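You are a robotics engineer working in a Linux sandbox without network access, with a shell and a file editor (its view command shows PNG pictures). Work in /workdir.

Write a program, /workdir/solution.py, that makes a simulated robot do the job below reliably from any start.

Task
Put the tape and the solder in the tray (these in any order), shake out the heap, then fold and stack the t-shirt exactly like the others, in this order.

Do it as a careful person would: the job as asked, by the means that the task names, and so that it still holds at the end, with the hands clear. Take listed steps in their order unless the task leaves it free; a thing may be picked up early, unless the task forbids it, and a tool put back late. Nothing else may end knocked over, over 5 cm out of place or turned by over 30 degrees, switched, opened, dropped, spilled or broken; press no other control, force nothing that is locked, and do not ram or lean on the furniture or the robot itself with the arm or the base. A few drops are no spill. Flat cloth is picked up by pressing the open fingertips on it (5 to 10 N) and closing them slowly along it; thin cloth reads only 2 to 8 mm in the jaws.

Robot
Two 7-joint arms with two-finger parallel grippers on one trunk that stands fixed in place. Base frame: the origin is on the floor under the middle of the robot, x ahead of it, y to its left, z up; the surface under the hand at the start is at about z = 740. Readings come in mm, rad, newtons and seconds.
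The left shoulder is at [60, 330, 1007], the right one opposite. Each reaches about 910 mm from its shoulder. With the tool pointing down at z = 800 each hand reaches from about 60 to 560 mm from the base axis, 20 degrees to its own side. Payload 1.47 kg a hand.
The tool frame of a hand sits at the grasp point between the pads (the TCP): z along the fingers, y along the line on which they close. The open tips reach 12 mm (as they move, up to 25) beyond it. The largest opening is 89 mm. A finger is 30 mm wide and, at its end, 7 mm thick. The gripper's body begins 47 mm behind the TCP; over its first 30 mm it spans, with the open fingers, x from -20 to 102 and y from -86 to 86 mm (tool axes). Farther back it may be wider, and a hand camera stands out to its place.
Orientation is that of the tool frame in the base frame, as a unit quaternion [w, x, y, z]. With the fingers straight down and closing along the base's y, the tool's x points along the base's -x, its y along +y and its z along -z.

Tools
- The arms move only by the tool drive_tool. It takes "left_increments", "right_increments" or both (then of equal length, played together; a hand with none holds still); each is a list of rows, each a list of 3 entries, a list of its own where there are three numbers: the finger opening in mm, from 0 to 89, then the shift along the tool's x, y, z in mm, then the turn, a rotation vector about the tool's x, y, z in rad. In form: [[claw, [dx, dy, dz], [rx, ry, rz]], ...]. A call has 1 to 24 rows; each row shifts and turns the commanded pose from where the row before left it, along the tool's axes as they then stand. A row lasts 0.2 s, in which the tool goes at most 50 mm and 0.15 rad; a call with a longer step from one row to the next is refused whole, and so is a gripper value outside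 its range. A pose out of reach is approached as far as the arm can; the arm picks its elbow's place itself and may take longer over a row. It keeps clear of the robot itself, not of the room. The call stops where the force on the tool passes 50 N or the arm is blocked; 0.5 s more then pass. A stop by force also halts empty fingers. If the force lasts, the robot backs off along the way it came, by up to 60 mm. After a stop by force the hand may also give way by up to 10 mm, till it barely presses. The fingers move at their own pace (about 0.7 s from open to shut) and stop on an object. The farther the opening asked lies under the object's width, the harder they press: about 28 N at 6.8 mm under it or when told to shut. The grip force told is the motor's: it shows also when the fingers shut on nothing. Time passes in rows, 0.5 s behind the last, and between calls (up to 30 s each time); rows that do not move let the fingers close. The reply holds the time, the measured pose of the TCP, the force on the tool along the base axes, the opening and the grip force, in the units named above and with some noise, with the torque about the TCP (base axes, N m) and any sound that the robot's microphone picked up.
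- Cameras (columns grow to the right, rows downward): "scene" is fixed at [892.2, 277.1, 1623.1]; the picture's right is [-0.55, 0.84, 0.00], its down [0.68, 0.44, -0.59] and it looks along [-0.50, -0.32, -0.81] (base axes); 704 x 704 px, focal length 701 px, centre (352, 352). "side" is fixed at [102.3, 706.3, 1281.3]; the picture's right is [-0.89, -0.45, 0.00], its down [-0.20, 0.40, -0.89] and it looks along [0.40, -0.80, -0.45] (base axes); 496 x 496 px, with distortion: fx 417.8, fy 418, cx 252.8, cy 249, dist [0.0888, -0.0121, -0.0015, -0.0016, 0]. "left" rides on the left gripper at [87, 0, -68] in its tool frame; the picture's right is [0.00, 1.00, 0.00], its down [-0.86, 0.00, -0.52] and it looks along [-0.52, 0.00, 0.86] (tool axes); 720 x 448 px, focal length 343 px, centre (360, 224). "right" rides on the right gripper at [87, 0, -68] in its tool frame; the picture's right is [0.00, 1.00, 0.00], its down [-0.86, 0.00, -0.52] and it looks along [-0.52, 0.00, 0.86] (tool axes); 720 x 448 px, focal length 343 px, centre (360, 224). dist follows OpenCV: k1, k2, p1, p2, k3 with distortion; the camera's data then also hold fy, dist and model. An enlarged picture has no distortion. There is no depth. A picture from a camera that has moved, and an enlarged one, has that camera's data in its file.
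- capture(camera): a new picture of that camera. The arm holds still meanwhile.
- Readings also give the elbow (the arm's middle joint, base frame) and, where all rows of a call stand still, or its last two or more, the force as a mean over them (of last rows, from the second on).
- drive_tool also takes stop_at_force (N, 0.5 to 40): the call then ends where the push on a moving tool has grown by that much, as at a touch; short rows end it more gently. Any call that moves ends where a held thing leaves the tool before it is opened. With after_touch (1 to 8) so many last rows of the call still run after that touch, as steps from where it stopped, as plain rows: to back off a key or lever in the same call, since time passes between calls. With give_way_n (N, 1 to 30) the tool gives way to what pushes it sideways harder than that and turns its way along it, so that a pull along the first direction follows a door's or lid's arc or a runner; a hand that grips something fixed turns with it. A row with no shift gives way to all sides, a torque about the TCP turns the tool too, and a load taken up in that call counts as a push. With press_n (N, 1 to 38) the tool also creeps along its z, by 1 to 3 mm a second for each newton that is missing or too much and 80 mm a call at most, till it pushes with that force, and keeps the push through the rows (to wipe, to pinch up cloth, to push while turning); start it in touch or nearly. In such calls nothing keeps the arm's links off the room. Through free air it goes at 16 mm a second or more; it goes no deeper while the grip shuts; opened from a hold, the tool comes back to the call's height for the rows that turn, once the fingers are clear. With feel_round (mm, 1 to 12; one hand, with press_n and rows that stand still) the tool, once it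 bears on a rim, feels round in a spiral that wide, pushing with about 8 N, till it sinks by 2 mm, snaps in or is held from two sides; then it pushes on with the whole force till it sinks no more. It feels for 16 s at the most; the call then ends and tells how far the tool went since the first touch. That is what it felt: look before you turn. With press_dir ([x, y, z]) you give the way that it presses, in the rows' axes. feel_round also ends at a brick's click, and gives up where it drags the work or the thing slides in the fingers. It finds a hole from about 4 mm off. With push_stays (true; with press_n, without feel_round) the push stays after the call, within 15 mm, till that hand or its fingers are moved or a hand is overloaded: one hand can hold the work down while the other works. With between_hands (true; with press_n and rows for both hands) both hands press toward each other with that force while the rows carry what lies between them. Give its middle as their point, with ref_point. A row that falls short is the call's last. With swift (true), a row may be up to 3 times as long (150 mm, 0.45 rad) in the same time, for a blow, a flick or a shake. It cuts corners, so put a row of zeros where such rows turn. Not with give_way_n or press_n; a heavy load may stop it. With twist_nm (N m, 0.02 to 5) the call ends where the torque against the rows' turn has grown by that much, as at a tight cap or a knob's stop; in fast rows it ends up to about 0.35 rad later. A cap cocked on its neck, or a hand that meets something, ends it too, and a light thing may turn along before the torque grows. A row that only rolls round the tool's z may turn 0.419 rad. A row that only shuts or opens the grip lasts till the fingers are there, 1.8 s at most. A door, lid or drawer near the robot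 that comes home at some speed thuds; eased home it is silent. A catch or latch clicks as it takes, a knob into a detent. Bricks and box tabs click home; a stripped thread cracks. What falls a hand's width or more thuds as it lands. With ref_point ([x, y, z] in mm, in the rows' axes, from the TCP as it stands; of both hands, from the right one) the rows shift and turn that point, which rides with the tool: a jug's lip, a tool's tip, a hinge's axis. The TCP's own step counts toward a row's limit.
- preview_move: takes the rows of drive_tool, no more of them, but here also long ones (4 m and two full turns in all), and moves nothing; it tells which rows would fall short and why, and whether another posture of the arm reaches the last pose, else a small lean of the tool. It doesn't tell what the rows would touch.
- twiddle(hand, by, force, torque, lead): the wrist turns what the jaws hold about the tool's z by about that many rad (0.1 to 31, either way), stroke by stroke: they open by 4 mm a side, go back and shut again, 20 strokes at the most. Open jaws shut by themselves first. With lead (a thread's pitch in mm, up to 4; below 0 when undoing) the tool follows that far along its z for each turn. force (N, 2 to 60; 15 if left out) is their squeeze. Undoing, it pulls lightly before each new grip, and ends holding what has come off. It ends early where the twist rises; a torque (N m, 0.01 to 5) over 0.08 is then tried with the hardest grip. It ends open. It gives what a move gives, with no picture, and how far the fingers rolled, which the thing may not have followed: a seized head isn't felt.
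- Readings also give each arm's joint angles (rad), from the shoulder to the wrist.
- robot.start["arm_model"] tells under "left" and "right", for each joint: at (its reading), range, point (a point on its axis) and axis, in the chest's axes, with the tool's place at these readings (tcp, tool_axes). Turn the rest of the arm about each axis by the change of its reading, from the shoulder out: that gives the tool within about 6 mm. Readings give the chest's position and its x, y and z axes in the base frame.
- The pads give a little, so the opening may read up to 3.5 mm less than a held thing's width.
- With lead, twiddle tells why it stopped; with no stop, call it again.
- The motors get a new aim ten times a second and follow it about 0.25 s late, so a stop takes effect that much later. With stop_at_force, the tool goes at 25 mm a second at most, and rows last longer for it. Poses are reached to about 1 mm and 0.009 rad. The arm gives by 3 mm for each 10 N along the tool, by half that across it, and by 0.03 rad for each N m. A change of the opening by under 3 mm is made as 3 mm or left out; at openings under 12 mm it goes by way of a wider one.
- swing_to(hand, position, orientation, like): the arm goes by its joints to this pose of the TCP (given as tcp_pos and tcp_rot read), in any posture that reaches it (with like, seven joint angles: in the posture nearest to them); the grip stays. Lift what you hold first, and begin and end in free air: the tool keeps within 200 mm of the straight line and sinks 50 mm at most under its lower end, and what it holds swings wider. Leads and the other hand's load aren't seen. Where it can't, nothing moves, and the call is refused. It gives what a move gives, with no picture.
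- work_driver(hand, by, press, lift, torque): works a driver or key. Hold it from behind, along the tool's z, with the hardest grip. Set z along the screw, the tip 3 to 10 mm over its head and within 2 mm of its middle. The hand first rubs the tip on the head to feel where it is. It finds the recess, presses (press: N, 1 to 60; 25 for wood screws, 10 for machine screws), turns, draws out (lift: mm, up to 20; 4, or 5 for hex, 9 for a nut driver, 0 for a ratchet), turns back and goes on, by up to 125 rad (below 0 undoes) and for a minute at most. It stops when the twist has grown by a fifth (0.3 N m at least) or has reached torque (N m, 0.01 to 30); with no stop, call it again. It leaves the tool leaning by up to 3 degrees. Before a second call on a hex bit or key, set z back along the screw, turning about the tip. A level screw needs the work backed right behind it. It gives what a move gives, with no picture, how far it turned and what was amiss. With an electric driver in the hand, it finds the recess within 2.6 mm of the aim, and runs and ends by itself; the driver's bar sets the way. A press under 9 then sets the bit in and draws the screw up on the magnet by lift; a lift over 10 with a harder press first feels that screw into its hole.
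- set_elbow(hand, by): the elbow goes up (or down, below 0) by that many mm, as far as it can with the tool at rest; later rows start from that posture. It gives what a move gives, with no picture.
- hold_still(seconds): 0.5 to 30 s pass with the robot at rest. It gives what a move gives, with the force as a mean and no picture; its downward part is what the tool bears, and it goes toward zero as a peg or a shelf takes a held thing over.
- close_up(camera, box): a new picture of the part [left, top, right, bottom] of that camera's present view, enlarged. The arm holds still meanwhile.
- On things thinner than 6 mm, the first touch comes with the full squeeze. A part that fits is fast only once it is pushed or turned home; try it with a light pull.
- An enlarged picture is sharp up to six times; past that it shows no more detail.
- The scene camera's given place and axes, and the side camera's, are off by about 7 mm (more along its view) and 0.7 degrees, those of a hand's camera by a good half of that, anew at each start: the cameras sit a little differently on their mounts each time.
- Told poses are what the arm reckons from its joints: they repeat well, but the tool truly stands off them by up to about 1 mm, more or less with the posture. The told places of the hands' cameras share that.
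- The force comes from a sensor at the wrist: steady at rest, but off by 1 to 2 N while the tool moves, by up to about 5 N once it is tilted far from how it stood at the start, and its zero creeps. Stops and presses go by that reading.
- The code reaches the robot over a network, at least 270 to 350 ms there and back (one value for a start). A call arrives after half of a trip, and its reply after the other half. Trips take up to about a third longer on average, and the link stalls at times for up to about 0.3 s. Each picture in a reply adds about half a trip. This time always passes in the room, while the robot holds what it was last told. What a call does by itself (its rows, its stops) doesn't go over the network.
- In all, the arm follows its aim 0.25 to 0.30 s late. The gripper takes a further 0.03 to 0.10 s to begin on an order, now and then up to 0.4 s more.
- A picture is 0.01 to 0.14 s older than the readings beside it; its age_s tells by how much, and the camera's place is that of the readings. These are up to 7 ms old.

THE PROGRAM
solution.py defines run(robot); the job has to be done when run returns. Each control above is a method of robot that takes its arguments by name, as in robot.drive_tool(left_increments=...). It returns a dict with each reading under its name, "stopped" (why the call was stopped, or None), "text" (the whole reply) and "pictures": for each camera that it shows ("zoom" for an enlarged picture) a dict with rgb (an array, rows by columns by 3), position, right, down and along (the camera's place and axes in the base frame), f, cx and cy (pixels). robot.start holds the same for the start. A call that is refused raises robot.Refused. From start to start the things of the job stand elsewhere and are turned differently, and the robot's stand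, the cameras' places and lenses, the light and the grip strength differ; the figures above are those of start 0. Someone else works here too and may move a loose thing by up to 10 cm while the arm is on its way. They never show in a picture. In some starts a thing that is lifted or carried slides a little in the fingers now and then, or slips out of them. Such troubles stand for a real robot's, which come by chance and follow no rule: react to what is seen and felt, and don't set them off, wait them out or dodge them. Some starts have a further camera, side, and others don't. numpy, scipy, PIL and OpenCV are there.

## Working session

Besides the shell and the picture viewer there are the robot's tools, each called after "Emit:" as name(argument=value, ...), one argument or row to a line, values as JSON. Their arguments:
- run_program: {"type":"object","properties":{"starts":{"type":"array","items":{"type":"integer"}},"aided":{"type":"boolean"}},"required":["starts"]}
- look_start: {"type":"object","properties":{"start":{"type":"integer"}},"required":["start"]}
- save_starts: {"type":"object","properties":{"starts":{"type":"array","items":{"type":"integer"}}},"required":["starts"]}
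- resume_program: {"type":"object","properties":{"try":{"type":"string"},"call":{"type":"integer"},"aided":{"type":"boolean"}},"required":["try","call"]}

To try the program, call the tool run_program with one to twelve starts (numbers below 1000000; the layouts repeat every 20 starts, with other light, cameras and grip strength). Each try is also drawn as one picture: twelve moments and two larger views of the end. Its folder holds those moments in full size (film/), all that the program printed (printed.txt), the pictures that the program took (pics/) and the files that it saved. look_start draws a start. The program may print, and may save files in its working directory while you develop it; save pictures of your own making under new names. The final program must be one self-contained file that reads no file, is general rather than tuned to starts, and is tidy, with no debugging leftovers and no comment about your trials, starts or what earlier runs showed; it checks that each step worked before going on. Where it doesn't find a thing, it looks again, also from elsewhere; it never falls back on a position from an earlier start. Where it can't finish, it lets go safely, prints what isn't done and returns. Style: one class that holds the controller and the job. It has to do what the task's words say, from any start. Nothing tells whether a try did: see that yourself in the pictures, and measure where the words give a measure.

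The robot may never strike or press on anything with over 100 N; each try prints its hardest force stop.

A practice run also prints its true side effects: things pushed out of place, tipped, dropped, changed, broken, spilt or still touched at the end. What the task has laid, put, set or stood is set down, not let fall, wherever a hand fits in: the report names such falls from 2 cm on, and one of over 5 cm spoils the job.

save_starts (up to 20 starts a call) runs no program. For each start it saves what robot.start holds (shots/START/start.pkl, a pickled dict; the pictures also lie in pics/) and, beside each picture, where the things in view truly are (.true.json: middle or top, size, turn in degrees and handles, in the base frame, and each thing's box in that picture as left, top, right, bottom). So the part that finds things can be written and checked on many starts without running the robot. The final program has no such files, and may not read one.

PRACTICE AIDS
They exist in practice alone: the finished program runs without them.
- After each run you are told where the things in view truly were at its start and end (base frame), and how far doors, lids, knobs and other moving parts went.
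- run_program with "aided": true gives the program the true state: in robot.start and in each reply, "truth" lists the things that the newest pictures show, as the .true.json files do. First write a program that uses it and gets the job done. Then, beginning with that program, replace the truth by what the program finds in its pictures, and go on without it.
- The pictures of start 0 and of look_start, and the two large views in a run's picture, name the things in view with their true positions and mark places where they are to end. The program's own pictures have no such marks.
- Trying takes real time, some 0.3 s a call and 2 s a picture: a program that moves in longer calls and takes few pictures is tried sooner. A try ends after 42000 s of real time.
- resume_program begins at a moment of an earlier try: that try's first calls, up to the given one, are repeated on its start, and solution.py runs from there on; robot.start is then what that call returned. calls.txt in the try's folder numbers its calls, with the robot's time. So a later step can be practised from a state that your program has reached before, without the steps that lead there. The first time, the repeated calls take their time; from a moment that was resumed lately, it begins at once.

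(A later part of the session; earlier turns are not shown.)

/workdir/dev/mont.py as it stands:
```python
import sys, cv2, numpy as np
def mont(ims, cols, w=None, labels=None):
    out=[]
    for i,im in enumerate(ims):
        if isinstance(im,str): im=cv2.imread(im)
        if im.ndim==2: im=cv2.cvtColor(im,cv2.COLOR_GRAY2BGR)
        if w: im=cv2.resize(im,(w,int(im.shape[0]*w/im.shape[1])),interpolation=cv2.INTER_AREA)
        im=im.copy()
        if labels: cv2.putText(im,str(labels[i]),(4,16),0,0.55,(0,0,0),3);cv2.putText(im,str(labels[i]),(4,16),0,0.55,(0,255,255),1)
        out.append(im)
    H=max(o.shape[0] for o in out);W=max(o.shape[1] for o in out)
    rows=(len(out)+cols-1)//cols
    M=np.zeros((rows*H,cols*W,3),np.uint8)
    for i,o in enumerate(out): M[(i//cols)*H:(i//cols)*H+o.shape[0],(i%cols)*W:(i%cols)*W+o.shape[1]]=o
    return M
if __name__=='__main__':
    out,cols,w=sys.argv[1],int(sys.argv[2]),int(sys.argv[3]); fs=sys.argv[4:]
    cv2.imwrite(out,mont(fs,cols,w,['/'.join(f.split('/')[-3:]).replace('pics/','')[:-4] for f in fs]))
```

```bash
cd /workdir; cat dev/sees.py dev/stages.py | head -70; for s in 10 17 9 1 18; do echo == $s; grep -E -A0 'mask|flat|edge|pinch \{|fold_hem/turn_over|fold_hem/pinch|fold_hem/let' runs/037_start$s/log.txt | awk '/flat/{f=1} f' | sed -e 's/ r[0-9]*(+[0-9]*) c[0-9.]*//' -e 's/ q\[[^]]*\]//g' | cut -c1-170 | head -16; done
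```

```text
import sys,glob,cv2; sys.path.insert(0,'/workdir/dev')
from mont import mont
import numpy as np
# sees.py out cols run:first-last[:step] ...
ims=[];labs=[]
for a in sys.argv[3:]:
    d,r=a.split(':',1); 
    for part in r.split(','):
        p=[int(v) for v in part.split('-')]
        for k in range(p[0],p[-1]+1):
            im=cv2.imread(f'/workdir/runs/{d}/see{k:02d}.png')
            if im is None: continue
            im=im[50:,:480]; ims.append(np.clip((im/255.)**1.1*300,0,255).astype(np.uint8)); labs.append(f'{d[-3:]} {k}')
cols=int(sys.argv[2]); w=1600//cols
ims=[cv2.resize(i,(min(w,480),int(i.shape[0]*min(w,480)/480)),interpolation=cv2.INTER_AREA) for i in ims]
cv2.imwrite(sys.argv[1],mont(ims,cols,None,labs))
"""stages.py out run... : flat / sides folded / hem folded, in the shirt's own axes"""
import sys,re; sys.path.insert(0,'/workdir/dev')
from dataset import *
from mont import mont
def view(j,pics,shape,z):
    u,v=np.meshgrid(np.arange(230,-230,-1.25),np.arange(-30,720,1.25)); P=j.placed(np.stack([u,v],-1),shape)
    acc=0;W=0
    for p in pics:
        eye=np.array(p['position']); ray=np.dstack([P,np.full(P.shape[:2],z)])-eye; d=ray@np.array(p['along'])
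        mx=(p['f']*(ray@np.array(p['right']))/d+p['cx']-.5).astype(np.float32); my=(p['f']*(ray@np.array(p['down']))/d+p['cy']-.5).astype(np.float32)
        ok=cv2.remap((p['cloth']|p['table']|p['letters']).astype(np.float32),mx,my,cv2.INTER_LINEAR)+1e-3
        w=ok**3/(1+(norm(P-eye[:2])/(eye[2]-TABLE))**2)**12; acc=acc+cv2.remap(p['rgb'],mx,my,cv2.INTER_CUBIC)*w[...,None]; W=W+w
    im=np.clip(((acc/W[...,None])/255.)**1.2*380,0,255).astype(np.uint8)[...,::-1].copy()
    for a in (-143,0,143): cv2.line(im,(int((230-a)/1.25),0),(int((230-a)/1.25),700),(255,255,0),1)
    return im
if __name__=='__main__':
    ims=[];labs=[]
    for run in sys.argv[3:]:
        L=open(f'runs/{run}/log.txt').read(); shape=np.array(eval(re.findall(r'flat (\[.*\])',L)[-1]))
        j,S=surveys('runs/'+run); n=1 if 'overhang' in L else 0
        st={'f':(-4,744),'l':(-3,750),'s':(-2,752),'h':(-1,765)}
        for c in sys.argv[2]:
            ims.append(view(j,S[st[c][0]-n],shape,st[c][1])); labs.append(run[9:]+c+' %.1f'%shape[2])
    cv2.imwrite(sys.argv[1],mont(ims,min(8,len(ims)),200 if len(ims)>5 else None,labs))
== 10
   flat [555.6, -21.7, 91.0, 0.0, 900.0]
   pinch {'right': ([342, 256], 91, [89, 35])} (40,)
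--
   pinch {'left': ([860, 202], 1, [1, 30])} (40,)
--
   mask 6 area 233000 letters 0.0
   edge 1 [109, 122, 127]
   pinch {'left': ([345, -305], -89, [-91, 35])} (40,)
--
   pinch {'right': ([880, -224], 1, [2, 35])} (40,)
--
   mask 7 area 168284 letters 0.0
   edge -1 [133, 147, 157]
   pinch {'left': ([879, 76], 1, [3, 50]), 'right': ([880, -154], 1, [2, 40])} (44,)
--
130 fold_hem/turn_over 20  l[321,48,796] w5.2 F[1,0,1] | r[329,-147,797] w2.1 F[0,0,1] 
== 17
   flat [566.5, -22.9, 91.2, 0.0, 900.0]
   pinch {'right': ([361, 259], 91, [93, 35])} (40,)
--
   pinch {'left': ([856, 210], 1, [-4, 25])} (40,)
--
   mask 8 area 238684 letters 296.0
   edge 1 [117, 123, 126]
   pinch {'left': ([357, -286], -89, [-89, 35])} (40,)
--
   pinch {'right': ([880, -226], 1, [2, 35])} (40,)
--
   mask 9 area 161744 letters 212.0
   edge -1 [110, 134, 139]
   pinch {'left': ([881, 80], 1, [3, 50]), 'right': ([883, -88], 1, [1, 50])} (44,)
--
157 fold_hem/turn_over 20  l[342,52,793] w5.7 F[0,0,2] | r[348,-81,794] w4.6 F[0,0,1] 
== 9
   flat [548.4, -13.9, 90.6, 0.0, 900.0]
   pinch {'right': ([341, 262], 91, [90, 35])} (40,)
--
   pinch {'left': ([861, 212], 1, [2, 30])} (40,)
--
   mask 8 area 245564 letters 68.0
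   edge 1 [127, 134, 136]
   pinch {'left': ([343, -296], -89, [-91, 35])} (40,)
--
   pinch {'right': ([874, -228], 1, [2, 30])} (40,)
--
   mask 9 area 177272 letters 0.0
   edge -1 [131, 145, 151]
   pinch {'left': ([876, 102], 1, [-1, 45]), 'right': ([886, -110], 1, [5, 45])} (44,)
--
145 fold_hem/turn_over 20  l[306,77,797] w2.8 F[1,-1,0] | r[308,-96,800] w3.6 F[0,0,0] 
== 1
   flat [557.0, -27.1, 92.5, 0.0, 900.0]
   pinch {'right': ([324, 242], 92, [90, 35])} (40,)
--
   pinch {'left': ([856, 207], 2, [1, 30])} (40,)
--
   mask 6 area 237900 letters 0.0
   edge 1 [120, 132, 135]
   pinch {'left': ([359, -311], -88, [-85, 35])} (40,)
--
   pinch {'right': ([882, -225], 2, [2, 35])} (40,)
--
   mask 7 area 167676 letters 0.0
   edge -1 [121, 136, 140]
   pinch {'left': ([884, 89], 2, [4, 50]), 'right': ([885, -113], 2, [5, 45])} (44,)
--
154 fold_hem/turn_over 20  l[326,48,798] w4.7 F[0,0,0] | r[323,-119,797] w4.0 F[0,0,0] 
== 18
   flat [554.6, -30.4, 92.3, 0.0, 900.0]
   pinch {'right': ([337, 245], 92, [94, 35])} (40,)
--
   pinch {'left': ([854, 203], 2, [1, 25])} (40,)
--
   mask 10 area 229820 letters 0.0
   edge 1 [107, 118, 124]
   pinch {'left': ([340, -309], -88, [-86, 35])} (40,)
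--
   pinch {'right': ([883, -231], 2, [2, 35])} (40,)
--
   mask 11 area 165028 letters 0.0
   edge -1 [133, 142, 148]
   pinch {'left': ([879, 75], 2, [3, 50]), 'right': ([887, -125], 2, [4, 45])} (44,)
--
165 fold_hem/turn_over 20  l[321,34,797] w3.6 F[1,0,1] | r[317,-128,796] w3.6 F[1,0,0] ['stops so far: 1, the hardest at 58 N']
```

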